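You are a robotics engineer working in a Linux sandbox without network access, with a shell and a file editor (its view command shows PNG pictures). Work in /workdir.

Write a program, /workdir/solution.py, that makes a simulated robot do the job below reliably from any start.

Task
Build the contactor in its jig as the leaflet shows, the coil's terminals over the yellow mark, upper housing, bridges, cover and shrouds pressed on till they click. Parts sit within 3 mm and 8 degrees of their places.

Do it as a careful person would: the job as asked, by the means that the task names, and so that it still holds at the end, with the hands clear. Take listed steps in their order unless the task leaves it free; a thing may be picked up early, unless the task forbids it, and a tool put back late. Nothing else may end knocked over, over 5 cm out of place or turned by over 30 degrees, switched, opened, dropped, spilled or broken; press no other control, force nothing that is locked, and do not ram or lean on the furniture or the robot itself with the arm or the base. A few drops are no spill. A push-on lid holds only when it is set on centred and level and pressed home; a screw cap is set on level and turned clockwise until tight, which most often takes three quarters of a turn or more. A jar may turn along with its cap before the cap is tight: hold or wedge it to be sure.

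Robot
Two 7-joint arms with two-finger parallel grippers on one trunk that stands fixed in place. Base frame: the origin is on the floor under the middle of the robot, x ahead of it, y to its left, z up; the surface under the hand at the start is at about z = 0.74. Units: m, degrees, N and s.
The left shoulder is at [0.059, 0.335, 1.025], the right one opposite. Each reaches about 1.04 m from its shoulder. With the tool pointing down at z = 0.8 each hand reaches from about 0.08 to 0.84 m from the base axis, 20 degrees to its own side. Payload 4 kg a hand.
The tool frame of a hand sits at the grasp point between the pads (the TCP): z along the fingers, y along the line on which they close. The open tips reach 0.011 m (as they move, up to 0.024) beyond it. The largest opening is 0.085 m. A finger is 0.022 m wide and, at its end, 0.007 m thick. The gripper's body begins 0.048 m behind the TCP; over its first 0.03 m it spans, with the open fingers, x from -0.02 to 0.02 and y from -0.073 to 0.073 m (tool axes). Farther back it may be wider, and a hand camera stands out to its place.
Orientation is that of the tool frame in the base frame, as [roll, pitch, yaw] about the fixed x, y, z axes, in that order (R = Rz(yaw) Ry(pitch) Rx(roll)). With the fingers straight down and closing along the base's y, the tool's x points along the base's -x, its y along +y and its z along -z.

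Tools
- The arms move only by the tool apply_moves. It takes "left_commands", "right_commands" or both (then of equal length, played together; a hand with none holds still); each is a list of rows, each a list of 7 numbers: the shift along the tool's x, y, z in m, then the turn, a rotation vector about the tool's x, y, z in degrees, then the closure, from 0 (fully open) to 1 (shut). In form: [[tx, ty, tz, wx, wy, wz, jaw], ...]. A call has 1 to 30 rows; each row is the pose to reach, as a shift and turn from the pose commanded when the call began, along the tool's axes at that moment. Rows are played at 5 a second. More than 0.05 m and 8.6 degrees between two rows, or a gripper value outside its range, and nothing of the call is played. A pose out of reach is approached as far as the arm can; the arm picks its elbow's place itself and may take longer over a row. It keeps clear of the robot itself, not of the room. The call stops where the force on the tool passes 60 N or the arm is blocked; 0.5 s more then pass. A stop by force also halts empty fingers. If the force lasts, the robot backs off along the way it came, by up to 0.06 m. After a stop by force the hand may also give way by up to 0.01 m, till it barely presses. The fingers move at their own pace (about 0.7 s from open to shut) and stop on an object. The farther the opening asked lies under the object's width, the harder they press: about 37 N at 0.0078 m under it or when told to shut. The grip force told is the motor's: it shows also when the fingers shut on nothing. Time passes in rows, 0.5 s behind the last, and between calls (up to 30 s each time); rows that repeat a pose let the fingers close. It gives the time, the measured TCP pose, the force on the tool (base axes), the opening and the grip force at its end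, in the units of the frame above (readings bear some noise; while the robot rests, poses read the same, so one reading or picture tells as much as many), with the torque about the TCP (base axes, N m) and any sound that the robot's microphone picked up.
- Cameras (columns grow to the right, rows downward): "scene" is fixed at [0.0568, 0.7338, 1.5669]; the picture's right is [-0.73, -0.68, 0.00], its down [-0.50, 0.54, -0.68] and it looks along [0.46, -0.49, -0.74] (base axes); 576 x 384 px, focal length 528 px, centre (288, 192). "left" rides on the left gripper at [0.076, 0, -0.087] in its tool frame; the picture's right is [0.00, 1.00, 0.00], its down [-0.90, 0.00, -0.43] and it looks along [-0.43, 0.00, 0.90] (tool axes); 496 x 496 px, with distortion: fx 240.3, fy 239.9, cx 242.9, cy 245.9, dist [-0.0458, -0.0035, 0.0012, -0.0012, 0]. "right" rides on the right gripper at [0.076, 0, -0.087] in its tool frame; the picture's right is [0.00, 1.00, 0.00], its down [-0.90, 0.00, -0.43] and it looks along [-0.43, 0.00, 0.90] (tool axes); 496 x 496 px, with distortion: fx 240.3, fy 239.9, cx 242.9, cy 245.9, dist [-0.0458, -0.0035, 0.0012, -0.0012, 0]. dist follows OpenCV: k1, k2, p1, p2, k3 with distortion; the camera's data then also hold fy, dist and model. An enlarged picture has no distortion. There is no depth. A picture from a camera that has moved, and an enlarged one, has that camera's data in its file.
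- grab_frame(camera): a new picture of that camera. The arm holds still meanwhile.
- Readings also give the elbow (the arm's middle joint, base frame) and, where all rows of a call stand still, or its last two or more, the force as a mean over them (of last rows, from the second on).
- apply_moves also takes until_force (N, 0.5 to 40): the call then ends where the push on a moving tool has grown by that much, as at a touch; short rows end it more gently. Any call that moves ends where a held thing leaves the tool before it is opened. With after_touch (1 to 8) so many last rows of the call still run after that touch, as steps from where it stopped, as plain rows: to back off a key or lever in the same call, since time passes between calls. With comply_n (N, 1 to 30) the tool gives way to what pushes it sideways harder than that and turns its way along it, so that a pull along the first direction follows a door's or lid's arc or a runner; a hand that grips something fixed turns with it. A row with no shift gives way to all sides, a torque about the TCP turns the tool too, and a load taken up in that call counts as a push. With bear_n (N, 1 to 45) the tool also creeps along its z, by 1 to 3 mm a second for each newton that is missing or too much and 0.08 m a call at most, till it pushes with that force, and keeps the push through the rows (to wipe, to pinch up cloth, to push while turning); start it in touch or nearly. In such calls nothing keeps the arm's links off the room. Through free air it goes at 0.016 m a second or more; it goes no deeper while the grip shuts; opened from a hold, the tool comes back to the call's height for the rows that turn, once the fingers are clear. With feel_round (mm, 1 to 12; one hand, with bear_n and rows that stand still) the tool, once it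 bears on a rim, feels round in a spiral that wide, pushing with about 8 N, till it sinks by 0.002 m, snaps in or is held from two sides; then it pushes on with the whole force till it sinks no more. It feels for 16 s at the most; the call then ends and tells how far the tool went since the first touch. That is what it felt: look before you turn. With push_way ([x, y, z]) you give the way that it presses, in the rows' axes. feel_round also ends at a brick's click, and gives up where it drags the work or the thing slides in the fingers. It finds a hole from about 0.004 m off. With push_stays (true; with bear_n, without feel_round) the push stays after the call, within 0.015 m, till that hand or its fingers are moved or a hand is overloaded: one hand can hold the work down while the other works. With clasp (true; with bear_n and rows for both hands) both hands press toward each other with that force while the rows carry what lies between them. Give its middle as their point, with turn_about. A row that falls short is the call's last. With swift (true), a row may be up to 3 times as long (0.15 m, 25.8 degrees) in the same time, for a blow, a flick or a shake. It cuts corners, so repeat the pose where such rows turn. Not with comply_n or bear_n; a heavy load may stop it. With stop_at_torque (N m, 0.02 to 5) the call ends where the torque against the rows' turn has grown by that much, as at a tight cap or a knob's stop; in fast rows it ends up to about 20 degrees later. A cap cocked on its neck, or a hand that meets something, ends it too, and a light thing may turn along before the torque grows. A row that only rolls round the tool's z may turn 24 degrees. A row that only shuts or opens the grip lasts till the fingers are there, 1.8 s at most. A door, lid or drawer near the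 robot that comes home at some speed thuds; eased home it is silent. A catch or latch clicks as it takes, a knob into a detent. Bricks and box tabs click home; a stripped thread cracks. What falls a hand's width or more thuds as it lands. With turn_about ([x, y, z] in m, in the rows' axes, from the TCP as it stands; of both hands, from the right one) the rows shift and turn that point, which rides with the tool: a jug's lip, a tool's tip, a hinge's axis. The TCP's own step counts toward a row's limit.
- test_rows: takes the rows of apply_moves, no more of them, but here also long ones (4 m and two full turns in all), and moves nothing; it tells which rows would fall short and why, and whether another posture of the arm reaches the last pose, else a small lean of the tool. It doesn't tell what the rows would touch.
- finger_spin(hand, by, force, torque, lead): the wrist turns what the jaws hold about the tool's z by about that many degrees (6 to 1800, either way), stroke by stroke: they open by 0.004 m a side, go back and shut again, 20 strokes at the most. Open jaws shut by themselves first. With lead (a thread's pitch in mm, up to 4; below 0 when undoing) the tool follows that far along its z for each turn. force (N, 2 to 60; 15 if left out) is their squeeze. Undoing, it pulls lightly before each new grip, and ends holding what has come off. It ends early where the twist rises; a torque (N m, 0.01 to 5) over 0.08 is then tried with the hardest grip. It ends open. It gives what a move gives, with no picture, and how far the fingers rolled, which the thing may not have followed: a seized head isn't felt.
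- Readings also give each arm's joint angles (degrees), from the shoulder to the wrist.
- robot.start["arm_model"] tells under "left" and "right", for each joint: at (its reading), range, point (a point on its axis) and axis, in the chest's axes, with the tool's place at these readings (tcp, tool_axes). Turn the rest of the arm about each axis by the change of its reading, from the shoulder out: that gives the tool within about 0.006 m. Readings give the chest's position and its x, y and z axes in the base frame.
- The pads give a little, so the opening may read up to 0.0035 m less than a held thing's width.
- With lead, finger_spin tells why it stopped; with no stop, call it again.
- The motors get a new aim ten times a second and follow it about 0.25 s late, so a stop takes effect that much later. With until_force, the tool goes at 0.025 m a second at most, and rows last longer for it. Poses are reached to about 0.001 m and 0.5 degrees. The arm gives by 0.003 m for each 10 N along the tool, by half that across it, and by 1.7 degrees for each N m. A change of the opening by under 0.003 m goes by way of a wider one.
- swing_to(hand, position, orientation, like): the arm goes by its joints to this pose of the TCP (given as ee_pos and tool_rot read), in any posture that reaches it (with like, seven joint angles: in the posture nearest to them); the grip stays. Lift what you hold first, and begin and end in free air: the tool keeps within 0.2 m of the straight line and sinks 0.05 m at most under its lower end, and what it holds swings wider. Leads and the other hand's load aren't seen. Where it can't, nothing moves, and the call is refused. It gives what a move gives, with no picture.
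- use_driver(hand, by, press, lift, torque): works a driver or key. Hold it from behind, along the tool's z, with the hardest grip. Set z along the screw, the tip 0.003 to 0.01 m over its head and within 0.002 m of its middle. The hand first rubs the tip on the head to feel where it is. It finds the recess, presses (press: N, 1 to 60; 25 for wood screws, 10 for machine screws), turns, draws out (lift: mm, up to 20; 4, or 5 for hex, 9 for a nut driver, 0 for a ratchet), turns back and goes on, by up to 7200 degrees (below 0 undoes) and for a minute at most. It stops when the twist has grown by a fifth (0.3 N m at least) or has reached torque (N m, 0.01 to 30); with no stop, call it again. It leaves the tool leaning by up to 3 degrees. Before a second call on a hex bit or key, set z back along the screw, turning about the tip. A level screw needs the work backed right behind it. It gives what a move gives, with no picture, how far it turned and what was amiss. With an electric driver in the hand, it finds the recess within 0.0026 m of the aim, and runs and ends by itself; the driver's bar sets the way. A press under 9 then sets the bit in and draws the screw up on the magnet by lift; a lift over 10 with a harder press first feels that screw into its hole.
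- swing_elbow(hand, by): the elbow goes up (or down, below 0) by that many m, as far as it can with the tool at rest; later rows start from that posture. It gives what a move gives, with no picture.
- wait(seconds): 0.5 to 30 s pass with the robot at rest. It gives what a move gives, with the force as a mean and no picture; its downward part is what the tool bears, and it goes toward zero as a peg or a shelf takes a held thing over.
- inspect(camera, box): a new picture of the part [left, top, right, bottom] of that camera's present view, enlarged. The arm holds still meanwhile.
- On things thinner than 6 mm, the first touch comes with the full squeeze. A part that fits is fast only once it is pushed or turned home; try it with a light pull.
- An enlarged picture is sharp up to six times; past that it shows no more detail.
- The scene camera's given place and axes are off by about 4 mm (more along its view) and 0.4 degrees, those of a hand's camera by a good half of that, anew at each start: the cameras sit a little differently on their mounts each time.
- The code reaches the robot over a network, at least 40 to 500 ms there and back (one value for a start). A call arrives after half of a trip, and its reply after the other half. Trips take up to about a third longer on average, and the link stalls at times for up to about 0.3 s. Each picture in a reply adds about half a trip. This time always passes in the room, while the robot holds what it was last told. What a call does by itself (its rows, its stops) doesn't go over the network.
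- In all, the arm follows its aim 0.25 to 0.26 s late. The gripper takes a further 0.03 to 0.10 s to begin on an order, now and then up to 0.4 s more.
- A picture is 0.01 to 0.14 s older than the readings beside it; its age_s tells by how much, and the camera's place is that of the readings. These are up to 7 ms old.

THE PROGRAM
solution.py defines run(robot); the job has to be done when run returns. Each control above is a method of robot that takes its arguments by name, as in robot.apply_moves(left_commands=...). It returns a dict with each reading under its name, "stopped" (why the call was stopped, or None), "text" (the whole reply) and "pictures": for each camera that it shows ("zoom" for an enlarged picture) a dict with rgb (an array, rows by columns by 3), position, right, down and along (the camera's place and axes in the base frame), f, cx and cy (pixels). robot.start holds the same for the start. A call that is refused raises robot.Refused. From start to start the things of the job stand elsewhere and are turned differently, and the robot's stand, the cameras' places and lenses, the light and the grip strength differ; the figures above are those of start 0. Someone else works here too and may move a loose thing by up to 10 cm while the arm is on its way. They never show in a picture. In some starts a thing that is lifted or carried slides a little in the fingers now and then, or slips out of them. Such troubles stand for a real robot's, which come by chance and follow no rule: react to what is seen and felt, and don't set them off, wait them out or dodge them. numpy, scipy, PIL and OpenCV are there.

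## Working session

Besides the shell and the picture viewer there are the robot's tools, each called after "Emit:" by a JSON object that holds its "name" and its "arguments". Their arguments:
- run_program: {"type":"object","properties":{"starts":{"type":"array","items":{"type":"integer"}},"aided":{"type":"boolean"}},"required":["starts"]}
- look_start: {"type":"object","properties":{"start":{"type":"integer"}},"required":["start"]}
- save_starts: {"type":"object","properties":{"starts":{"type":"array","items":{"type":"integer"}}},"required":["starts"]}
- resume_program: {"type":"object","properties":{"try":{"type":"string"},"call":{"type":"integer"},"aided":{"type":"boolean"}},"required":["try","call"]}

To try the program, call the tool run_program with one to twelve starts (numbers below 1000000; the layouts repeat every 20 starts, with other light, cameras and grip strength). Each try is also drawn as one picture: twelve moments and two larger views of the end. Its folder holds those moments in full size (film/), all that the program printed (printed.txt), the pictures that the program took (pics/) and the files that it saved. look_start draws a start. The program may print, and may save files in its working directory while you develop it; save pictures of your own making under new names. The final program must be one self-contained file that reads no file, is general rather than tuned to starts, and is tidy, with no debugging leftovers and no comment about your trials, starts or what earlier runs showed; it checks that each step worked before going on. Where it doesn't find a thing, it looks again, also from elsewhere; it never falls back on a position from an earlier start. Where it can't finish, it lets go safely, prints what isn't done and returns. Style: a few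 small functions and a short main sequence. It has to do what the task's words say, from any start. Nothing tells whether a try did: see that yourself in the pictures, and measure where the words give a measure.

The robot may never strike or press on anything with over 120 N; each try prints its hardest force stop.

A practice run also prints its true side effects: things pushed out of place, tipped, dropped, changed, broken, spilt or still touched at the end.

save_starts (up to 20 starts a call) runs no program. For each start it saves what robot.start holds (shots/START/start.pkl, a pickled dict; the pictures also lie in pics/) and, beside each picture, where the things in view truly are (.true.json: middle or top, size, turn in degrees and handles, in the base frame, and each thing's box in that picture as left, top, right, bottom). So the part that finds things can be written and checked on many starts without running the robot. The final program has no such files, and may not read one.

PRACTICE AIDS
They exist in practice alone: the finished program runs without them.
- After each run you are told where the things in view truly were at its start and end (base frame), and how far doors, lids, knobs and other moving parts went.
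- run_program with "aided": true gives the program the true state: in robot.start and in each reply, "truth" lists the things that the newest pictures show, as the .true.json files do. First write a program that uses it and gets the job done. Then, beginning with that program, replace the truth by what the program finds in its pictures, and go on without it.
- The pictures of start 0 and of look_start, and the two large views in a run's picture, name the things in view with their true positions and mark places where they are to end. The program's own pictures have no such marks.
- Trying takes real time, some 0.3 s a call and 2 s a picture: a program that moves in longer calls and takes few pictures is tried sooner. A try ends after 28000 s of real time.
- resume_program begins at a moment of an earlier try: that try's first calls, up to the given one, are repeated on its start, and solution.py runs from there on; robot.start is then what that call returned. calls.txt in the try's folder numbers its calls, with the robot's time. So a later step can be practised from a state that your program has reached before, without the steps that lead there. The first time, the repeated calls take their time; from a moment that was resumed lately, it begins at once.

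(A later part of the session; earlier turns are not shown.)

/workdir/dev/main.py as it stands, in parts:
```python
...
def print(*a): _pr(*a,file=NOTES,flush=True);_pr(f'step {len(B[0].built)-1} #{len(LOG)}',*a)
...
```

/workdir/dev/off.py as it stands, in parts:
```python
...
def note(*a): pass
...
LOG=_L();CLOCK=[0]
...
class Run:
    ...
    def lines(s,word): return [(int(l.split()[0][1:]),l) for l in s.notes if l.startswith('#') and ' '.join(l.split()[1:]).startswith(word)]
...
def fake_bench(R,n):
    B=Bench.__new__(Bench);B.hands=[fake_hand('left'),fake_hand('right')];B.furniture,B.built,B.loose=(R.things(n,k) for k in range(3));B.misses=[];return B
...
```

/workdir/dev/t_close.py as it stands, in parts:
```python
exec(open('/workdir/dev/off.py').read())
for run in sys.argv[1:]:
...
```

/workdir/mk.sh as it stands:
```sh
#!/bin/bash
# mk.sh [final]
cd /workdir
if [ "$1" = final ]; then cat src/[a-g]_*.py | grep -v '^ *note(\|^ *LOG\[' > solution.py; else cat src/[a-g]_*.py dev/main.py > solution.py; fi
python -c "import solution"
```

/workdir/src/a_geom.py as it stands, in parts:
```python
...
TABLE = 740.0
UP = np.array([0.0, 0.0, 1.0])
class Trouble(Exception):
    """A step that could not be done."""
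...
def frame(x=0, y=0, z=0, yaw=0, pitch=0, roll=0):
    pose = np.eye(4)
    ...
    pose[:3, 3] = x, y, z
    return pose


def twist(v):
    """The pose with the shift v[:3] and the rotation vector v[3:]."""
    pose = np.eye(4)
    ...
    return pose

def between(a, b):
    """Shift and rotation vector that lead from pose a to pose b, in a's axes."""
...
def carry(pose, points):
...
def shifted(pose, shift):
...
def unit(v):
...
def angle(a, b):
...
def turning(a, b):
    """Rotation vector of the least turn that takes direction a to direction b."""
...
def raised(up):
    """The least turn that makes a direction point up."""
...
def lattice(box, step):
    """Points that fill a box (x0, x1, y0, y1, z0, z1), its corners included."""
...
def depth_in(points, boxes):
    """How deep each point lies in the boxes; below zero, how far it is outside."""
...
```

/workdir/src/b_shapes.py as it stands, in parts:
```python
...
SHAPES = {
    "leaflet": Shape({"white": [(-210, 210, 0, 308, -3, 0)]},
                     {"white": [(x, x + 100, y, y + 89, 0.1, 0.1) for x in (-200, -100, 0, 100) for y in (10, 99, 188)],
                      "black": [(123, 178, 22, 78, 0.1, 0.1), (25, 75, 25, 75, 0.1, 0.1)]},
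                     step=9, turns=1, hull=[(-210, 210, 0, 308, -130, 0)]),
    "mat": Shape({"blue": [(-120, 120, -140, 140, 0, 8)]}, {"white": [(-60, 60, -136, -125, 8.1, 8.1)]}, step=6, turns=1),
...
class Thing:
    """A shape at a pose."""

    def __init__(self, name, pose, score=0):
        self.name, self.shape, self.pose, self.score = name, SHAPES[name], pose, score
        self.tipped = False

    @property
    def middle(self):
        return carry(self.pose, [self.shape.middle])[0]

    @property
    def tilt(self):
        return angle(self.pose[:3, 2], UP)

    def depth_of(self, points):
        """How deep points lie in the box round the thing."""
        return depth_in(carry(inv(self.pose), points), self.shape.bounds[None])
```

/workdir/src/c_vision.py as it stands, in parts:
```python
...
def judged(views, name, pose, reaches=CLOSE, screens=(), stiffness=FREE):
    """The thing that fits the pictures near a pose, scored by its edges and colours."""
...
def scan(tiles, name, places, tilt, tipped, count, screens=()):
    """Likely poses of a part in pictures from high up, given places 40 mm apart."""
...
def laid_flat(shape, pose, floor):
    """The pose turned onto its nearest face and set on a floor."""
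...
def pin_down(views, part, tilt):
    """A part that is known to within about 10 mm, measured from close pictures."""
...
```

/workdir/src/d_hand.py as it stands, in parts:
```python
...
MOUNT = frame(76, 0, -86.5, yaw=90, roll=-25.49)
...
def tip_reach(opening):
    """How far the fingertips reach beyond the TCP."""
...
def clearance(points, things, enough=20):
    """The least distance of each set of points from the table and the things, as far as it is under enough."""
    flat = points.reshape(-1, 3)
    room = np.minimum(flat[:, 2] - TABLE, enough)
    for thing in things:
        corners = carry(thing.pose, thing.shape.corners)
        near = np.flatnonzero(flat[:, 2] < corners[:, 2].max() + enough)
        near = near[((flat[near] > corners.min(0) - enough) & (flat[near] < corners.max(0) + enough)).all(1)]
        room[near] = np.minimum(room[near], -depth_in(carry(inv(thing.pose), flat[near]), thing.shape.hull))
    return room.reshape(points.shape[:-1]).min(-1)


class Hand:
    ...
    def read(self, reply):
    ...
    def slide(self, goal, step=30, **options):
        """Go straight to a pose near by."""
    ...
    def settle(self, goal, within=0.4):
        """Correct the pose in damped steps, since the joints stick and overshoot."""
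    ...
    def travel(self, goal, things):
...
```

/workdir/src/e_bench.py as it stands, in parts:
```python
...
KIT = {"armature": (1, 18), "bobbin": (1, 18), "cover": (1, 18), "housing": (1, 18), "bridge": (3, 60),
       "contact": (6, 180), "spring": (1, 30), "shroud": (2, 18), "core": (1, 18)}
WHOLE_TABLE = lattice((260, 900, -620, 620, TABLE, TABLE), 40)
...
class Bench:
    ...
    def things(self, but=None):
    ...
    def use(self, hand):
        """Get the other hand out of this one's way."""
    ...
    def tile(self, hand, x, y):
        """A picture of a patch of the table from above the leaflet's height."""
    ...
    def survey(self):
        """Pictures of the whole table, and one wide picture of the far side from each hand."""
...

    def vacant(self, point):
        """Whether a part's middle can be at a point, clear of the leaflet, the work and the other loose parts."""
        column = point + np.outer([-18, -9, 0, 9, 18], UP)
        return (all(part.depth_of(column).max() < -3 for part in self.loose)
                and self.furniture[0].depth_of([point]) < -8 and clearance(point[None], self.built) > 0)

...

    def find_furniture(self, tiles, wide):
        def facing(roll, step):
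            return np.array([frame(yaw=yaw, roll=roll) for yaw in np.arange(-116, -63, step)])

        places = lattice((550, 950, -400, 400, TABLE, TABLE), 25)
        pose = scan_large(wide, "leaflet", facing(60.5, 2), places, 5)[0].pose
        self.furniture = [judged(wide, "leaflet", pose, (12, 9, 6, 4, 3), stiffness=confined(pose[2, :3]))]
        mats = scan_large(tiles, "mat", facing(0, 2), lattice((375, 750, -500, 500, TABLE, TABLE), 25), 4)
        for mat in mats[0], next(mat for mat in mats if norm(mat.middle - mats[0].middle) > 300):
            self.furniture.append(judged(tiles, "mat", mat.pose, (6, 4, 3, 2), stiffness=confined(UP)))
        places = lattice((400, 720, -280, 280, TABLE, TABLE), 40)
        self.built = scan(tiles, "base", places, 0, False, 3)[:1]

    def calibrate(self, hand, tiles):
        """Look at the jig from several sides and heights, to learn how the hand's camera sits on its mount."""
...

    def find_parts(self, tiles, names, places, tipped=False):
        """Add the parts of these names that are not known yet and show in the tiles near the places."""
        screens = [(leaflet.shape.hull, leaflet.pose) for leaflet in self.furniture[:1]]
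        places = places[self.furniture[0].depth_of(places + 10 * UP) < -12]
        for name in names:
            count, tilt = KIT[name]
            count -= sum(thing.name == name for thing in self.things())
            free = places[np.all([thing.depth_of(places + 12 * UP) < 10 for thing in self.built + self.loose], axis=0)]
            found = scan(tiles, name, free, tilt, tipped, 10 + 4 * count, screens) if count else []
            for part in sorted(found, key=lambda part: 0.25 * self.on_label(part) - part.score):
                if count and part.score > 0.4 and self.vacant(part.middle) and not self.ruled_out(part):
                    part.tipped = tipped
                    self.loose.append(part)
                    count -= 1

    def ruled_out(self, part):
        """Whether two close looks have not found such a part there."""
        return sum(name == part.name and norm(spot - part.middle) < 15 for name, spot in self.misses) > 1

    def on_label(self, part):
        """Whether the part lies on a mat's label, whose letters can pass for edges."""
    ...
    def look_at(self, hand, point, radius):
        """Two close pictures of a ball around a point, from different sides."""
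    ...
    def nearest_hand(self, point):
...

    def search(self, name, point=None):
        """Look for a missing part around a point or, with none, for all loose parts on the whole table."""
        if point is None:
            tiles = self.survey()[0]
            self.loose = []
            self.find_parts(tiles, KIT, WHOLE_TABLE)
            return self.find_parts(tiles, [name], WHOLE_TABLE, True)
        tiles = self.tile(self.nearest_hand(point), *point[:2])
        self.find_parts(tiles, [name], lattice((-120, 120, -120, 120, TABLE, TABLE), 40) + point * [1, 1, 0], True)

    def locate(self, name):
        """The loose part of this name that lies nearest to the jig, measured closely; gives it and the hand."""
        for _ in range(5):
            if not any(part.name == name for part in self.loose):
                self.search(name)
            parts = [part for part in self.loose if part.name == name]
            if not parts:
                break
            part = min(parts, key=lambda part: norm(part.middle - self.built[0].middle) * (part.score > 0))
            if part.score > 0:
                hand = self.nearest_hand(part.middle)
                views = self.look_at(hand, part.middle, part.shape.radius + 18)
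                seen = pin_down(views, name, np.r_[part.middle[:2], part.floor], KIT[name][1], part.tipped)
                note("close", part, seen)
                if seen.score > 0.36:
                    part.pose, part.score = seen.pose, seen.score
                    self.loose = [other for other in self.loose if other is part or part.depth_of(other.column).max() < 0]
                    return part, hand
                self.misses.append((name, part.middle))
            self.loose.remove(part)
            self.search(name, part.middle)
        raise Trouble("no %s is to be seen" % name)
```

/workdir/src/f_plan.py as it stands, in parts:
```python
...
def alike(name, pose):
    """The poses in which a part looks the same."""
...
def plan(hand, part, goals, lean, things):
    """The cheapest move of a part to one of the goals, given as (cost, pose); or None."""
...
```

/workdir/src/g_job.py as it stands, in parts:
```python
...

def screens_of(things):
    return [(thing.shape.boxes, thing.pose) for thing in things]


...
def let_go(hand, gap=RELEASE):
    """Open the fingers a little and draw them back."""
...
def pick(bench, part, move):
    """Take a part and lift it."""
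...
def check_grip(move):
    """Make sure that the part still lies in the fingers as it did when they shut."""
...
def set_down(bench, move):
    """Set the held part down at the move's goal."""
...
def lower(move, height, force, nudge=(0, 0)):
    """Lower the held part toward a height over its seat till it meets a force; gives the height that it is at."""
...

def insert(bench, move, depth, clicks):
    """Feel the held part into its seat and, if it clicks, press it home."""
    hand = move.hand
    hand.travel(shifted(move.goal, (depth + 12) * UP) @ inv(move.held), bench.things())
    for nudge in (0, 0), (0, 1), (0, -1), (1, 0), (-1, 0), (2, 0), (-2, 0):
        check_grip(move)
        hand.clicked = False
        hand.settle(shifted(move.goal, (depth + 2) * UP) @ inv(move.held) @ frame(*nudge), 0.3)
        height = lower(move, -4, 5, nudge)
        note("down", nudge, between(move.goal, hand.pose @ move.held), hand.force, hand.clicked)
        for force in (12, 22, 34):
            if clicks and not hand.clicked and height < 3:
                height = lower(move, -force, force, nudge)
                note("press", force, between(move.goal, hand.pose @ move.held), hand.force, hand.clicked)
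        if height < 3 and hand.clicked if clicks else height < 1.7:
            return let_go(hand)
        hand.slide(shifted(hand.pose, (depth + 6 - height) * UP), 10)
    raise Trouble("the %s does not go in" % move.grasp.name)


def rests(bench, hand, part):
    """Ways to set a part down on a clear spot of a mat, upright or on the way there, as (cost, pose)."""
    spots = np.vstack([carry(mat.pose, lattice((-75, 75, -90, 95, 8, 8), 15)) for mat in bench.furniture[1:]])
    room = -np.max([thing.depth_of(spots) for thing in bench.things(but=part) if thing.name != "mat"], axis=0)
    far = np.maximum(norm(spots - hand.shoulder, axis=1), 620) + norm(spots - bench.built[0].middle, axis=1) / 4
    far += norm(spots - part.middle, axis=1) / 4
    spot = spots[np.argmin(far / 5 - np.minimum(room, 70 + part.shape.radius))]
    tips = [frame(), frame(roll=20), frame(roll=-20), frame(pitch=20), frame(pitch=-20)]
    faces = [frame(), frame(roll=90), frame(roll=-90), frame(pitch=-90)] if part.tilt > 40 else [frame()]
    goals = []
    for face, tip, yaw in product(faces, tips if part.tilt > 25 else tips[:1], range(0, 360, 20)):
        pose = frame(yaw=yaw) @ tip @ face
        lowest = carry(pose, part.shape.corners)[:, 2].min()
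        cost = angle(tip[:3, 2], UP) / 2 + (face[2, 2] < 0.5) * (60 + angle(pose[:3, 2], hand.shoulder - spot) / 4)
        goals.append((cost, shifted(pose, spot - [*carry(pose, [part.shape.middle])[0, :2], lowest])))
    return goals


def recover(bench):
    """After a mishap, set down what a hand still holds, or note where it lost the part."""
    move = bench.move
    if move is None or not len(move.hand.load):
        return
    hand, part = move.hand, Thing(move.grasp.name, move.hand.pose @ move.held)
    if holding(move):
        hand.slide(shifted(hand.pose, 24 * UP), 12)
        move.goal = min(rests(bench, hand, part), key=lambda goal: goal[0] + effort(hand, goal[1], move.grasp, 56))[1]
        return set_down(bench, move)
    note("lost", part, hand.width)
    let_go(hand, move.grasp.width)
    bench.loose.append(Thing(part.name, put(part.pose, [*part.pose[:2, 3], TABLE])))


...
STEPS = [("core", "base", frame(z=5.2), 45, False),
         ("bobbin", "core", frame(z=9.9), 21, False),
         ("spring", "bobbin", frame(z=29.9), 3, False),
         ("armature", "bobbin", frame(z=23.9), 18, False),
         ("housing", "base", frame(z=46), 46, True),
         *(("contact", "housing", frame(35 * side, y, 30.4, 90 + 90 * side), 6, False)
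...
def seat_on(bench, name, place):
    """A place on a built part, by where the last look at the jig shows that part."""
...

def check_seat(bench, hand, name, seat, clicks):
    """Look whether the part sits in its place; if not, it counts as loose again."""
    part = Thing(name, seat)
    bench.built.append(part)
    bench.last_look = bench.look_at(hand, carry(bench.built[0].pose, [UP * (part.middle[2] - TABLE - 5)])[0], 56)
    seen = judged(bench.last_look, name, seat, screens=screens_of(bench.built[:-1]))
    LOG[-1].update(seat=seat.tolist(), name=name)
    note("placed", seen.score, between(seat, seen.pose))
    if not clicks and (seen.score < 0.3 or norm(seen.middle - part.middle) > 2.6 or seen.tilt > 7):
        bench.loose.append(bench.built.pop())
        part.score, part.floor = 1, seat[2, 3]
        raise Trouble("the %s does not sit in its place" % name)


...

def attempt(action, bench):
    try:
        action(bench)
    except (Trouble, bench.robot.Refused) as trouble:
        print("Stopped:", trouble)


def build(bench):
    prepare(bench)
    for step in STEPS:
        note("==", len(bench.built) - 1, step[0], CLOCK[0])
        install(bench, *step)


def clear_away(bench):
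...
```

```bash
cd /workdir; cat > dev/ed.py <<'E'
def sub(p,*pairs):
    p='/workdir/src/'+p;s=open(p).read()
    for a,b in pairs:
        assert a in s,(p,a)
        s=s.replace(a,b)
    open(p,'w').write(s)
def cut(p,a,b,new):
    p='/workdir/src/'+p;s=open(p).read();i=s.index(a);j=s.index(b,i) if b else len(s)
    open(p,'w').write(s[:i]+new+s[j:])
E
python - <<'E'
exec(open('/workdir/dev/ed.py').read())
sub('b_shapes.py',('''    @property
    def tilt(self):''','''    @property
    def column(self):
        """Points above and below the middle, whose height is unsure from afar."""
        return self.middle + np.outer([-18, -9, 0, 9, 18], UP)

    @property
    def tilt(self):'''),
('''        return depth_in(carry(inv(self.pose), points), self.shape.bounds[None])
''','''        return depth_in(carry(inv(self.pose), points), self.shape.bounds[None])

    def hull_depth_of(self, points):
        return depth_in(carry(inv(self.pose), points), self.shape.hull)
'''))
sub('d_hand.py',("-depth_in(carry(inv(thing.pose), flat[near]), thing.shape.hull))","-thing.hull_depth_of(flat[near]))"))
cut('e_bench.py','    def vacant(','    def find_furniture','')
cut('e_bench.py','    def find_parts(','    def ruled_out','''    def on_table(self, places):
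        """Those of the places on the table that nothing known stands on."""
        return places[np.all([thing.depth_of(places + 10 * UP) < (-12 if thing.name == "leaflet" else 10)
                              for thing in self.things() if thing.name != "mat"], axis=0)]

    def on_work(self):
        """Places on the jig and on what is built in it."""
        points = carry(self.built[0].pose, lattice((-72, 72, -48, 48, -2, 110), (24, 24, 4)))
        solid = np.any([thing.hull_depth_of(points) > -1 for thing in self.built], axis=0)
        return points[solid & ~np.roll(solid, -1)]

    def has_room(self, part):
        """Whether a part can be where it seems to be, clear of the known things; only a fallen one lies on the work."""
        return (all(thing.depth_of(part.column).max() < -3 for thing in self.loose + self.furniture[:1])
                and all((thing.hull_depth_of if part.tipped and thing.name != part.name else thing.depth_of)(
                    [part.middle]) < 0 for thing in self.built))

    def find_parts(self, tiles, name, places, tipped=False):
        """Add the parts of this name that are not known yet and show in the tiles; fallen ones, if tipped."""
        count, tilt = KIT[name]
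        count -= sum(thing.name == name for thing in self.things())
        screens = [(leaflet.shape.hull, leaflet.pose) for leaflet in self.furniture[:1]]
        found = [part for area in [self.on_table(places)] + [self.on_work()] * tipped if count
                 for part in scan(tiles, name, area, tilt, tipped, 10 + 4 * count, screens)]
        for part in sorted(found, key=lambda part: 0.25 * self.on_label(part) - part.score):
            part.tipped = tipped
            if count and part.score > 0.4 and self.has_room(part) and not self.ruled_out(part):
                self.loose.append(part)
                count -= 1

    def take_stock(self, tiles):
        self.loose = []
        for name in KIT:
            self.find_parts(tiles, name, WHOLE_TABLE)

''')
cut('e_bench.py','    def search(',None,'''    def search(self, name, point=None):
        """Look for a missing part around a point or, with none, for all loose parts on the whole table."""
        if point is None:
            tiles, places = self.survey()[0], WHOLE_TABLE
            self.take_stock(tiles)
        else:
            tiles = self.tile(self.nearest_hand(point), *point[:2])
            places = lattice((-120, 120, -120, 120, TABLE, TABLE), 40) + point * [1, 1, 0]
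        self.find_parts(tiles, name, places, True)
        note("search", name, point, [p for p in self.loose if p.name == name])

    def locate(self, name):
        """The loose part of this name that lies nearest to the jig, measured closely; gives it and the hand."""
        def turn_of(part):
            return part.failures * 1000 + norm(part.middle - self.built[0].middle) if part.score > 0 else 0

        for _ in range(5):
            if not any(part.name == name for part in self.loose):
                self.search(name)
            part = min((part for part in self.loose if part.name == name), key=turn_of, default=None)
            if part is None:
                break
            if part.score > 0:
                hand = self.nearest_hand(part.middle)
                seen = pin_down(self.look_at(hand, part.middle, part.shape.radius + 18), part, KIT[name][1])
                note("close", part, seen)
                if seen.score > 0.32:
                    part.pose, part.score = seen.pose, seen.score
                    self.loose = [other for other in self.loose if other is part or part.depth_of(other.column).max() < 0]
                    return part, hand
                self.misses.append((name, part.middle))
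            self.loose.remove(part)
            self.search(name, part.middle)
        raise Trouble("no %s is to be seen" % name)


''')
sub('b_shapes.py',("self.tipped = False","self.tipped, self.failures = False, 0"))
cut('g_job.py','def insert(','def recover(','''def insert(bench, move, depth, clicks):
    """Feel the held part into its seat and, if it clicks, press it home."""
    hand = move.hand
    hand.travel(shifted(move.goal, (depth + 12) * UP) @ inv(move.held), bench.things())
    for nudge in NUDGES:
        check_grip(move)
        hand.settle(shifted(move.goal, (depth + 2) * UP) @ inv(move.held) @ frame(*nudge), 0.3)
        snaps = hand.heard.count("snap")
        height = lower(move, -4, 5, nudge)
        note("down", nudge, between(move.goal, hand.pose @ move.held), hand.force)
        for force in (12, 22, 34):
            if clicks and hand.heard.count("snap") == snaps and height < 3:
                height = lower(move, -force, force, nudge)
                note("press", force, between(move.goal, hand.pose @ move.held), hand.force)
        if height < 3 and hand.heard.count("snap") > snaps if clicks else height < 1.7:
            return let_go(hand)
        hand.slide(shifted(hand.pose, (depth + 6 - height) * UP), 10)
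    raise Trouble("the %s does not go in" % move.grasp.name)


def press(bench, part):
    """Press on a part's top with both fingertips; gives whether something clicked."""
    hand = bench.nearest_hand(part.middle)
    hand.opening = np.ptp(part.shape.bounds[1]) - 7
    top = part.pose @ frame(z=part.shape.bounds[2, 1] + tip_reach(hand.opening) + 12)
    above = min((top @ frame(yaw=yaw, roll=180) for yaw in (0, 180)), key=hand.strain)
    hand.travel(above, bench.things())
    hand.settle(above)
    snaps = hand.heard.count("snap")
    hand.slide(above @ frame(z=36), 3, until_force=20)
    note("pressed", part, between(above, hand.pose))
    hand.slide(above, 10)
    return hand.heard.count("snap") > snaps


def rests(bench, hand, part):
    """Ways to set a part down on a clear spot of a mat, upright or on the way there, as (cost, pose)."""
    shape, spots = part.shape, np.vstack([carry(mat.pose, lattice((-75, 75, -90, 95, 8, 8), 15)) for mat in bench.furniture[1:]])
    room = -np.max([thing.depth_of(spots) for thing in bench.things(but=part) if thing.name != "mat"], axis=0)
    far = np.maximum(norm(spots - hand.shoulder, axis=1), 620) + norm(spots - bench.built[0].middle, axis=1) / 4
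    far += norm(spots - part.middle, axis=1) / 4
    spot = spots[np.argmin(far / 5 - np.minimum(room, 70 + shape.radius))]
    goals, now = [], part.pose[2, :3]
    for up, tip in product(shape.ups, (0, 10, 20) if part.tilt > 25 else (0,)):
        toward = unit(turning(up, now))
        tipped, less, more = (twist([0, 0, 0, *toward * by])[:3, :3] @ up for by in (tip, tip + 7, tip + 8))
        if up[2] == 1 or part.tilt > 40 and angle(up, UP) < part.tilt + 10 and shape.height(up) < 30:
            if tip == 0 or shape.height(more) > shape.height(less):
                cost = tip / 2 + (up[2] < 1) * (60 + angle(up, UP) + shape.height(up) + 60 * (angle(up, now) < 10))
                for yaw in range(0, 360, 20):
                    pose = frame(yaw=yaw) @ raised(tipped)
                    foot = [*carry(pose, [shape.middle])[0, :2], carry(pose, shape.corners)[:, 2].min()]
                    goals.append((cost, shifted(pose, spot - foot)))
    return goals


''')
sub('g_job.py',('def screens_of(','NUDGES = (0, 0), (0, 1), (0, -1), (1, 0), (-1, 0), (2, 0), (-2, 0)\n\n\ndef screens_of('))
cut('g_job.py','def check_seat(','def attempt(','''def sits(part, seat):
    """Whether a part is within 2.5 mm and 7 degrees of a seat."""
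    turn = min(norm(between(goal, part.pose)[3:]) for goal in alike(part.name, seat))
    return norm(part.middle - Thing(part.name, seat).middle) < 2.5 and (part.tilt if part.shape.turns > 2 else turn) < 7


def check_seat(bench, hand, name, seat, clicked):
    """Look whether the part sits in its place; if not, it counts as loose again."""
    part = Thing(name, seat, 1)
    bench.built.append(part)
    bench.last_look = bench.look_at(hand, carry(bench.built[0].pose, [UP * (part.middle[2] - TABLE - 5)])[0], 56)
    seen = judged(bench.last_look, name, seat, screens=screens_of(bench.built[:-1]))
    LOG[-1].update(seat=seat.tolist(), name=name)
    note("placed", seen.score, between(seat, seen.pose))
    if not clicked and (seen.score < 0.3 or not sits(seen, seat)):
        bench.loose.append(bench.built.pop())
        raise Trouble("the %s does not sit in its place" % name)


def relatch(bench):
    """If a catch was heard to pop open, press on every latched part that can be reached."""
    for _ in range(2):
        if any("pop" in hand.heard for hand in bench.hands):
            for hand in bench.hands:
                hand.heard = ""
            covered = any(part.name == "cover" for part in bench.built)
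            for part in bench.built:
                if part.name in (("cover", "shroud") if covered else ("housing", "bridge")):
                    press(bench, part)


def fit(bench, name, seat, depth, clicks):
    """Fetch a part and fit it, or else set it down so that the next grasp can; gives whether it is fitted."""
    part, hand = bench.locate(name)
    if sits(part, seat) and (not clicks or press(bench, part)):
        bench.loose.remove(part)
    else:
        direct = plan(hand, part, [(0, goal) for goal in alike(name, seat)], 40, bench.things(but=part))
        move = direct or plan(hand, part, rests(bench, hand, part), 42, bench.things(but=part))
        note("plan", bool(direct), move and (move.hand.side, move.cost, move.grasp.width, carry(move.hold, [UP * tip_reach(move.grasp.width)]), angle(move.hold[:3, 2], -UP), angle(move.goal[:3, 2], UP)))
        part.failures += 1
        if move is None:
            raise Trouble("there is no room to grasp the %s" % name)
        pick(bench, part, move)
        if not direct:
            set_down(bench, move)
            return False
        insert(bench, move, depth, clicks)
    check_seat(bench, hand, name, seat, clicks)
    return True


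def install(bench, name, host, place, depth, clicks):
    """Do one of the STEPS, trying again after a mishap."""
    seat = seat_on(bench, host, place)
    for _ in range(9):
        try:
            recover(bench)
            if fit(bench, name, seat, depth, clicks):
                return
        except Trouble as trouble:
            print("Trying again:", trouble)
    raise Trouble("the %s could not be fitted" % name)


def prepare(bench):
    tiles, wide = bench.survey()
    bench.find_furniture(tiles, wide)
    for hand in bench.hands[::-1]:
        bench.calibrate(bench.use(hand), tiles)
    bench.take_stock(tiles)
    note(bench.built, [between(MOUNT, h.mount) for h in bench.hands], [(p.name, p.score) for p in bench.loose])


''')
sub('g_job.py',("        install(bench, *step)\n","        install(bench, *step)\n        relatch(bench)\n"))
E
./mk.sh; cat > dev/t_flip.py <<'E'
exec(open('/workdir/dev/off.py').read())
R=Run('014_start2');rng=np.random.default_rng(int(sys.argv[1]))
for name in sys.argv[2:]:
    k=[s[0] for s in STEPS].index(name);n=R.lines(f'== {k} ')[0][0]+1;B=fake_bench(R,n)
    B.loose=[];host=[t for t in B.built if t.name==STEPS[k][1]][0];seat=host.pose@STEPS[k][2];sh=SHAPES[name]
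    for up in sh.ups:
      if up[2]==1 or (sh.turns>1 and (up[0]<0 or up[1]<0)): continue
      res=[];t0=time.time()
      for trial in range(3):
        x,y=rng.uniform(330,760),rng.choice([-1,1])*rng.uniform(190,500)
        fl=740+8*any(m.depth_of([[x,y,744]])>-25 for m in B.furniture[1:])
        part=Thing(name,laid_flat(sh,frame(x,y,750,rng.uniform(0,360))@raised(up),fl));chain=''
        for it in range(6):
            h=min(B.hands,key=lambda h:norm(part.middle-h.shoulder))
            if plan(h,part,[(0,g) for g in alike(name,seat)],40,B.things()): chain+='D';break
            m=plan(h,part,rests(B,h,part),42,B.things())
            if not m: chain+=f'X({x:.0f},{y:.0f})';break
            part=Thing(name,laid_flat(sh,m.goal,748));chain+=f'{m.cost:.0f}:{angle(m.goal[:3,2],UP):.0f}>'
        res.append(chain)
      print(name,up,res,round(time.time()-t0),flush=True)
E
export OMP_NUM_THREADS=1 OPENBLAS_NUM_THREADS=1; (timeout 550 python dev/t_flip.py 0 core bobbin spring armature > /tmp/a 2>&1 & timeout 550 python dev/t_flip.py 0 contact bridge shroud cover housing >/tmp/b 2>&1; wait); cat /tmp/a /tmp/b
```

```text
core [ 0.  0. -1.] ['193:110>35:20>D', '184:110>33:20>D', '185:110>35:20>D'] 20
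core [0. 1. 0.] ['47:20>D', '35:20>D', '34:20>D'] 8
core [1. 0. 0.] ['33:20>D', '32:20>D', '39:20>D'] 6
bobbin [-1.  0.  0.] ['235:90>35:20>D', '35:20>D', '35:20>D'] 5
bobbin [ 0. -1.  0.] ['28:20>D', '33:20>D', '233:90>31:0>D'] 6
bobbin [ 0.  0. -1.] ['206:104>34:20>D', '200:104>32:0>D', '199:104>32:0>D'] 13
bobbin [0.   0.99 0.11] ['31:20>D', '228:84>22:10>D', '23:10>D'] 5
bobbin [1. 0. 0.] ['29:20>D', 'X(758,333)', 'D'] 4
spring [0. 1. 0.] ['D', '169:90>167:90>75:20>D', '165:90>35:20>D'] 47
spring [0.65 0.76 0.  ] ['165:90>165:90>165:90>165:90>77:20>D', '165:90>165:90>165:90>165:90>77:20>D', '165:90>165:90>76:20>D'] 166
spring [0.76 0.65 0.  ] ['D', 'D', '61:20>D'] 13
spring [1. 0. 0.] ['D', '172:90>169:90>64:20>D', 'D'] 23
armature [ 0.  0. -1.] ['235:133>194:90>29:20>D', '232:133>192:90>D', '219:90>D'] 25
armature [0.   0.86 0.52] ['D', 'D', 'D'] 3
armature [0.67 0.74 0.  ] ['X(684,447)', 'X(487,-214)', 'X(448,483)'] 0
armature [ 0.73  0.   -0.68] ['X(702,208)', '192:90>D', '193:90>D'] 8
armature [ 0.75  0.42 -0.5 ] ['210:90>D', '208:90>183:90>D', '208:90>D'] 7
armature [1. 0. 0.] ['D', 'D', '39:20>D'] 1
contact [-0.59  0.   -0.81] ['277:144>277:144>277:144>277:144>277:144>277:144>', '277:144>277:144>277:144>277:144>277:144>277:144>', '277:144>277:144>277:144>277:144>277:144>277:144>'] 25
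contact [ 0. -1.  0.] ['45:20>D', '42:20>D', '49:20>D'] 6
contact [ 0.  0. -1.] ['234:144>283:144>278:144>277:144>277:144>277:144>', '203:110>49:20>D', '204:110>42:20>D'] 17
contact [0. 1. 0.] ['52:20>D', '48:20>D', '50:20>D'] 5
contact [1. 0. 0.] ['39:20>D', '53:20>D', '35:20>D'] 6
bridge [ 0.  0. -1.] ['322:180>220:110>56:20>D', '215:110>171:90>171:90>49:20>D', '216:110>61:20>D'] 33
bridge [0. 1. 0.] ['171:90>D', '171:90>49:20>D', 'D'] 4
shroud [ 0.  0. -1.] ['207:110>D', 'X(758,333)', '209:110>D'] 31
shroud [0.   1.   0.03] ['29:20>D', '34:20>D', '183:88>34:20>D'] 17
shroud [0. 1. 0.] ['27:0>D', '181:88>35:20>D', '181:88>34:20>D'] 15
shroud [0.99 0.   0.16] ['D', 'D', '155:81>D'] 3
shroud [1. 0. 0.] ['D', '165:81>D', 'D'] 4
cover [ 0.  0. -1.] ['202:90>D', '207:100>D', '207:100>D'] 24
cover [0. 1. 0.] ['32:20>D', '35:20>D', 'D'] 5
cover [1. 0. 0.] ['D', '29:20>D', '46:20>D'] 5
housing [ 0.  0. -1.] ['327:180>326:180>326:180>326:180>326:180>326:180>', '326:180>326:180>326:180>326:180>326:180>326:180>', '328:180>326:180>326:180>326:180>326:180>326:180>'] 29
housing [0. 1. 0.] ['X(709,-297)', 'X(466,247)', 'X(679,-487)'] 0
housing [1. 0. 0.] ['D', 'D', '35:20>D'] 4
```

```bash
cd /workdir; ls; cat mk.sh; wc -l src/*.py dev/*.py; cat src/a_geom.py src/b_shapes.py
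```

```text
all.txt
callof.py
dev
lst.py
mk.sh
notes.txt
pics
runs
shots
solution.py
src
src_v1
start0
#!/bin/bash
# mk.sh [final]
cd /workdir
if [ "$1" = final ]; then cat src/[a-g]_*.py | grep -v '^ *note(\|^ *LOG\[' > solution.py; else cat src/[a-g]_*.py dev/main.py > solution.py; fi
python -c "import solution"
  118 src/a_geom.py
  178 src/b_shapes.py
  251 src/c_vision.py
  191 src/d_hand.py
  165 src/e_bench.py
   93 src/f_plan.py
  300 src/g_job.py
   38 dev/base.py
   28 dev/collect.py
    9 dev/ed.py
  116 dev/fitdev.py
   21 dev/hand0.py
   15 dev/m1.py
   43 dev/m2.py
   25 dev/m3.py
   18 dev/m4.py
   36 dev/main.py
   13 dev/mont.py
   50 dev/off.py
    6 dev/t1.py
   11 dev/t2.py
    6 dev/t3.py
   15 dev/t4.py
   13 dev/t5.py
   12 dev/t_close.py
   20 dev/t_flip.py
   26 dev/tools.py
   15 dev/zs.py
 1832 total
"""Build the contactor CK-25 in its jig, in the leaflet's order.

Every part is a model made of boxes, whose edges and colours are matched to the hand cameras' pictures.
Lengths are in mm and angles in degrees; a pose is a 4x4 matrix, in the base frame unless it says otherwise.
"""
from functools import cache, cached_property
from itertools import product

import cv2
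import numpy as np
from numpy.linalg import inv, norm
from scipy.linalg import block_diag
from scipy.ndimage import maximum_filter1d
from scipy.spatial import ConvexHull
from scipy.spatial.transform import Rotation

TABLE = 740.0
UP = np.array([0.0, 0.0, 1.0])


class Trouble(Exception):
    """A step that could not be done."""


# ------------------------------------------------------------------ geometry

def frame(x=0, y=0, z=0, yaw=0, pitch=0, roll=0):
    pose = np.eye(4)
    pose[:3, :3] = Rotation.from_euler("xyz", [roll, pitch, yaw], degrees=True).as_matrix()
    pose[:3, 3] = x, y, z
    return pose


def twist(v):
    """The pose with the shift v[:3] and the rotation vector v[3:]."""
    pose = np.eye(4)
    pose[:3, :3] = cv2.Rodrigues(np.radians(np.array(v[3:], float)))[0]
    pose[:3, 3] = v[:3]
    return pose


def between(a, b):
    """Shift and rotation vector that lead from pose a to pose b, in a's axes."""
    step = inv(a) @ b
    return np.r_[step[:3, 3], Rotation.from_matrix(step[:3, :3]).as_rotvec(degrees=True)]


def carry(pose, points):
    return np.asarray(points, float) @ np.swapaxes(pose[..., :3, :3], -1, -2) + pose[..., None, :3, 3]


def put(pose, position):
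    return np.vstack([np.c_[pose[:3, :3], position], pose[3]])


def shifted(pose, shift):
    return put(pose, pose[:3, 3] + shift)


def unit(v):
    return v / (norm(v, axis=-1, keepdims=True) + 1e-12)


def angle(a, b):
    return np.degrees(np.arccos(np.clip(unit(a) @ unit(b), -1, 1)))


def turning(a, b):
    """Rotation vector of the least turn that takes direction a to direction b."""
    return unit(np.cross(a, b)) * angle(a, b)


def raised(up):
    """The least turn that makes a direction point up."""
    return twist([0, 0, 0, *turning(up + 1e-6, UP)])


def wrap(degrees):
    return (degrees + 180) % 360 - 180


def bearing(v):
    return np.degrees(np.arctan2(v[1], v[0]))


def tool(heading, lean=(0, 0, 0)):
    """A tool that points down with its camera toward the heading, then leant by a rotation vector."""
    return twist([0, 0, 0, *lean]) @ frame(yaw=heading, roll=180)


def lattice(box, step):
    """Points that fill a box (x0, x1, y0, y1, z0, z1), its corners included."""
    box = np.reshape(box, (3, 2))
    axes = [np.linspace(*span, int(count) + 1) for span, count in zip(box, np.ceil(np.ptp(box, axis=1) / step))]
    return np.stack(np.meshgrid(*axes, indexing="ij"), -1).reshape(-1, 3)


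def sphere(step):
    """Directions spread evenly, about step degrees apart, from straight up to straight down."""
    z = np.linspace(1, -1, int(41253 / step ** 2))
    around = 2.39996 * np.arange(len(z))
    return np.c_[np.sqrt(1 - z * z) * np.cos(around), np.sqrt(1 - z * z) * np.sin(around), z]


def depth_in(points, boxes):
    """How deep each point lies in the boxes; below zero, how far it is outside."""
    x, y, z = (np.ptp(spans, axis=1)[:, None] / 2 - abs(along - spans.mean(1)[:, None])
               for spans, along in zip(boxes.swapaxes(0, 1), np.transpose(points)))
    return np.minimum(np.minimum(x, y), z).max(0)


def hidden(points, eye, boxes):
    """Whether a box lies between each point and the eye."""
    ray = unit(eye - points)[:, None, :, None] + 1e-9
    t = (boxes + [0.05, -0.05] - points[:, None, :, None]) / ray
    return (np.maximum(t.min(3).max(2), 0) < t.max(3).min(2)).any(1)


# ------------------------------------------------------------------ models

SIGHTS = sphere(14)
COLOURS = {  # hue, saturation and brightness, each from and to, as against the table
    "black": (-180, 180, 0, 0.45, -9, -0.6), "grey": (-180, 180, 0, 0.45, -9, -0.3),
    "steel": (-180, 180, 0, 0.4, -9, 9), "white": (-180, 180, 0, 0.3, -0.7, 9),
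    "blue": (-150, -95, 0.3, 9, -9, 9), "red": (-25, 22, 0.45, 9, -9, 9), "yellow": (60, 100, 0.5, 9, -9, 9),
    "copper": (20, 66, 0.25, 9, -9, 9), "brass": (50, 100, 0.25, 9, -9, 9)}


def both(box):
    """A box and its mirror images in x and y."""
    x0, x1, y0, y1, z0, z1 = box
    return sorted({(*x, *y, z0, z1) for x in ((x0, x1), (-x1, -x0)) for y in ((y0, y1), (-y1, -y0))})


def poles(box):
    """A box at each of the three poles."""
    x0, x1, y0, y1, z0, z1 = box
    return [(x0, x1, y0 + y, y1 + y, z0, z1) for y in (-17, 0, 17)]


def spaced(low, high, step):
    return np.linspace(low, high, 2 * max(1, round((high - low) / step)) + 1)[1::2]


def box_edges(box, step):
    """Points along a box's edges, each with the edge's direction."""
    for axis in np.flatnonzero(box[:, 1] > box[:, 0]):
        spans = [np.unique(span) for span in box]
        spans[axis] = spaced(*box[axis], step)
        yield from ((*point, *np.eye(3)[axis]) for point in product(*spans))


def ring_edges(x, y, z, radius, step):
    for a in spaced(0, 2 * np.pi, min(0.6, step / radius)):
        yield x + radius * np.cos(a), y + radius * np.sin(a), z, -np.sin(a), np.cos(a), 0


def box_faces(box, step):
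    """Points just outside a box's faces, each with the axis that its face looks along."""
    for axis, side in product(range(3), range(2)):
        spans = [spaced(*span, step) for span in box]
        spans[axis] = [box[axis, side] + 0.2 * side - 0.1]
        if np.delete(np.ptp(box, axis=1), axis).all():
            yield from product(*spans, [axis])


def painted(groups):
    return [(list(COLOURS).index(colour), np.reshape(box, (3, 2)).astype(float))
            for colour, boxes in groups.items() for box in boxes]


class Shape:
    """Solid boxes and flat marks by colour, and level rings (x, y, z, radius). Its foot is at z = 0.

    It looks the same so many turns round; the hull is what a hand must keep clear of.
    """

    def __init__(self, solids, marks=None, rings=(), step=1.5, turns=2, hull=None):
        solids, marks = painted(solids), painted(marks or {})
        self.turns = turns
        self.boxes = np.array([box for _, box in solids] or [np.zeros((3, 2))])
        self.hull = self.boxes if hull is None else np.reshape(hull, (-1, 3, 2)).astype(float)
        self.corners = np.vstack([lattice(box, 1e4) for box in self.hull])
        self.bounds = np.c_[self.corners.min(0), self.corners.max(0)]
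        self.middle = self.bounds.mean(1)
        self.radius = norm(self.corners - self.middle, axis=1).max()
        edges = np.array([edge for _, box in solids + marks for edge in box_edges(box, step)])
        a, b = (np.roll(edges[:, 3:], k, 1) * 0.05 for k in (1, 2))
        filled = sum(depth_in(edges[:, :3] + d, self.boxes) > 0 for d in (a + b, a - b, b - a, -a - b))
        edges = np.array([*edges[np.isin(filled, (0, 1, 3))], *(e for r in rings for e in ring_edges(*r, step))])
        self.edges, self.along = edges[:, :3], edges[:, 3:]
        faces = np.array([(*point, colour) for colour, box in solids + marks for point in box_faces(box, 2 * step)])
        for colour, box in marks:
            faces[depth_in(faces[:, :3], box[None]) > -0.35, 4] = colour
        self.faces, (self.facing, self.paint) = faces[:, :3], faces[:, 3:].T.astype(int)

    def height(self, ups):
        """How high the centre of mass is when the shape stands on a floor with these directions up."""
        volumes = np.ptp(self.hull, axis=2).prod(1)
        return -(unit(ups) @ (self.corners - volumes @ self.hull.mean(2) / volumes.sum()).T).min(-1)

    @cached_property
    def ups(self):
        """The directions that point up when the shape lies at rest; a ring has no upside down."""
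        ups = np.unique(0.0 - ConvexHull(self.corners).equations[:, :3].round(4), axis=0)
        steady = self.height(ups[:, None] + 0.05 * sphere(50)).min(1) > self.height(ups) - 0.01
        return ups[steady & ((ups[:, 2] > -1) | (self.turns <= 2))]

    @cached_property
    def samples(self):
        """For each of the SIGHTS, some edge points and some face points of each colour that show from there."""
        def some(weights, count):
            return np.searchsorted(np.cumsum(weights), spaced(0, weights.sum(), weights.sum() / count))

        edges, faces = [], []
        for sight in SIGHTS:
            eye = self.middle + sight * (200 + 2 * self.radius)
            edges.append(some(~hidden(self.edges, eye, self.boxes) & (abs(self.along @ sight) < 0.9), 67))
            shown = ~hidden(self.faces, eye, self.boxes) * (sight[self.facing] ** 2 + 0.001)
            faces.append(some(shown / np.sqrt(np.bincount(self.paint, shown) + 1)[self.paint], 29))
        return np.array(edges), np.array(faces)


STAND = {"steel": [(-79, 79, -54.4, 54.4, -10, 0)],
         "white": both((-44.1, 44.1, 28.5, 37.7, 0, 5.9)) + both((44.5, 53.5, -28.2, 28.2, 0, 5.9))}
LOWER = {"black": [(-43.9, 43.9, -27.8, 27.8, 0, 4)] + both((27, 43.9, -27.8, 27.8, 0, 45.6))
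         + both((27, 39.6, -24, 24, 45.6, 49.3)) + both((-27, 27, 8.8, 11, 0, 8.8))
         + both((-27, 27, 24.5, 27.8, 0, 13.6))}
SHAPES = {
    "leaflet": Shape({"white": [(-210, 210, 0, 308, -3, 0)]},
                     {"white": [(x, x + 100, y, y + 89, 0.1, 0.1) for x in (-200, -100, 0, 100) for y in (10, 99, 188)],
                      "black": [(123, 178, 22, 78, 0.1, 0.1), (25, 75, 25, 75, 0.1, 0.1)]},
                     step=9, turns=1, hull=[(-210, 210, 0, 308, -130, 0)]),
    "mat": Shape({"blue": [(-120, 120, -140, 140, 0, 8)]}, {"white": [(-60, 60, -136, -125, 8.1, 8.1)]}, step=6, turns=1),
    "base": Shape({**STAND, **LOWER}, {"yellow": [(-42.1, 42.1, -52.1, -42.1, 0.1, 0.1),
                                                  (-20.2, 20.2, -27.8, -24.5, 13.7, 13.7)]}, step=2.5, turns=1),
    "core": Shape({"grey": [(-25.8, 25.8, -6.7, 6.7, 0, 9.1), (-6.7, 6.7, -6.7, 6.7, 9, 29.5)]
                   + both((19.2, 25.8, -6.7, 6.7, 9, 29.5))}),
    "bobbin": Shape({"blue": [(-17.9, 17.9, -21, 21, 0, 3)] + both((7.7, 17.9, -7.7, 7.7, 26.8, 29.8))
                     + both((-17.9, 17.9, 7.7, 21, 26.8, 29.8)) + both((13.6, 16.9, -3.8, 3.8, 29.8, 31.9))
                     + both((-3.8, 3.8, 13.6, 16.9, 29.8, 31.9)),
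                     "copper": [(-17.2, 17.2, -16.9, 16.9, 3, 26.8)],
                     "yellow": [(-13.2, 13.2, -23.1, -16.9, 19.6, 28.4)]}, turns=1),
    "spring": Shape({}, {"steel": both((8, 8.4, 8, 8.4, 11.4, 11.4))},
                    [(0, 0, z, radius) for z in (0.8, 11.2) for radius in (10.9, 12.4)], turns=12,
                    hull=[(-12.4, 12.4, -5, 5, 0, 12), (-5, 5, -12.4, 12.4, 0, 12), (-9, 9, -9, 9, 0, 12)]),
    "armature": Shape({"grey": [(-25.6, 25.6, -6.5, 6.5, 18, 26.6), (-6.5, 6.5, -6.5, 6.5, 0.3, 18.1)]
                       + both((19.6, 25.6, -6.5, 6.5, 0.3, 18.1)),
                       "red": [(-8, 8, -22.4, 22.4, 26.6, 31.6)] + poles((-4.5, 4.5, -4.8, 4.8, 31.6, 45.3))
                       + poles((-1.6, 1.6, -1.6, 1.6, 45.3, 52.3))}),
    "housing": Shape({"grey": both((5.8, 44, -24.3, 24.3, 0, 30.6)) + both((-44, 44, 24.3, 28, 0, 30.6))
                      + both((7.3, 44, 7, 10, 30.6, 35.8)) + both((-29.5, 29.5, 24.3, 28, 30.6, 37.2))
                      + both((-22.4, 22.4, 23.8, 25.4, 37.2, 41.2)) + both((41.4, 44, 24.3, 28, 30.6, 35.9))
                      + both((8.1, 11.3, -24.3, 24.3, 30.6, 33.4)) + both((42.7, 44, -24.3, 24.3, 30.6, 33.4))},
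                     {"steel": both((-31.2, 31.2, 28.1, 28.1, 6, 22.3))}, step=2.5),
    "contact": Shape({"brass": [(-6.8, 6.8, -5.9, 5.9, 0, 14.4)], "copper": [(6.8, 23.2, -4.3, 4.3, 0, 2.4)]},
                     {"black": [(-6.9, -6.9, -3.9, 3.9, 3.7, 10.6)]},
                     [(0, 0, 14.6, 2.6), (19.2, 0, 3.9, 3.1)], step=1, turns=1),
    "bridge": Shape({"white": both((2.6, 6, -2.6, 2.6, 0, 13.2)) + both((-6, 6, 2.6, 6, 0, 13.2)),
                     "copper": both((6, 19.5, -4.3, 4.3, 1.4, 3.6))}, step=1),
    "cover": Shape({"black": [(-26.3, 26.3, -27.8, 27.8, 0, 21.8)]},
                   {"red": [(-5.1, 5.1, -8.1, 8.1, 21.9, 21.9)],
                    "black": poles((18.2, 22, -5, 5, 21.9, 21.9)) + poles((-22, -18.2, -5, 5, 21.9, 21.9))}),
    "shroud": Shape({"white": [(-8, 8, -27.9, 27.9, 18.4, 22.7)] + both((-5, 5, 25, 27.3, 0, 18.4))},
                    rings=[(0, y, 22.8, 3.3) for y in (-17, 0, 17)]),
}


class Thing:
    """A shape at a pose."""

    def __init__(self, name, pose, score=0):
        self.name, self.shape, self.pose, self.score = name, SHAPES[name], pose, score
        self.tipped, self.failures = False, 0

    @property
    def middle(self):
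        return carry(self.pose, [self.shape.middle])[0]

    @property
    def column(self):
        """Points above and below the middle, whose height is unsure from afar."""
        return self.middle + np.outer([-18, -9, 0, 9, 18], UP)

    @property
    def tilt(self):
        return angle(self.pose[:3, 2], UP)

    def depth_of(self, points):
        """How deep points lie in the box round the thing."""
        return depth_in(carry(inv(self.pose), points), self.shape.bounds[None])

    def hull_depth_of(self, points):
        return depth_in(carry(inv(self.pose), points), self.shape.hull)
```

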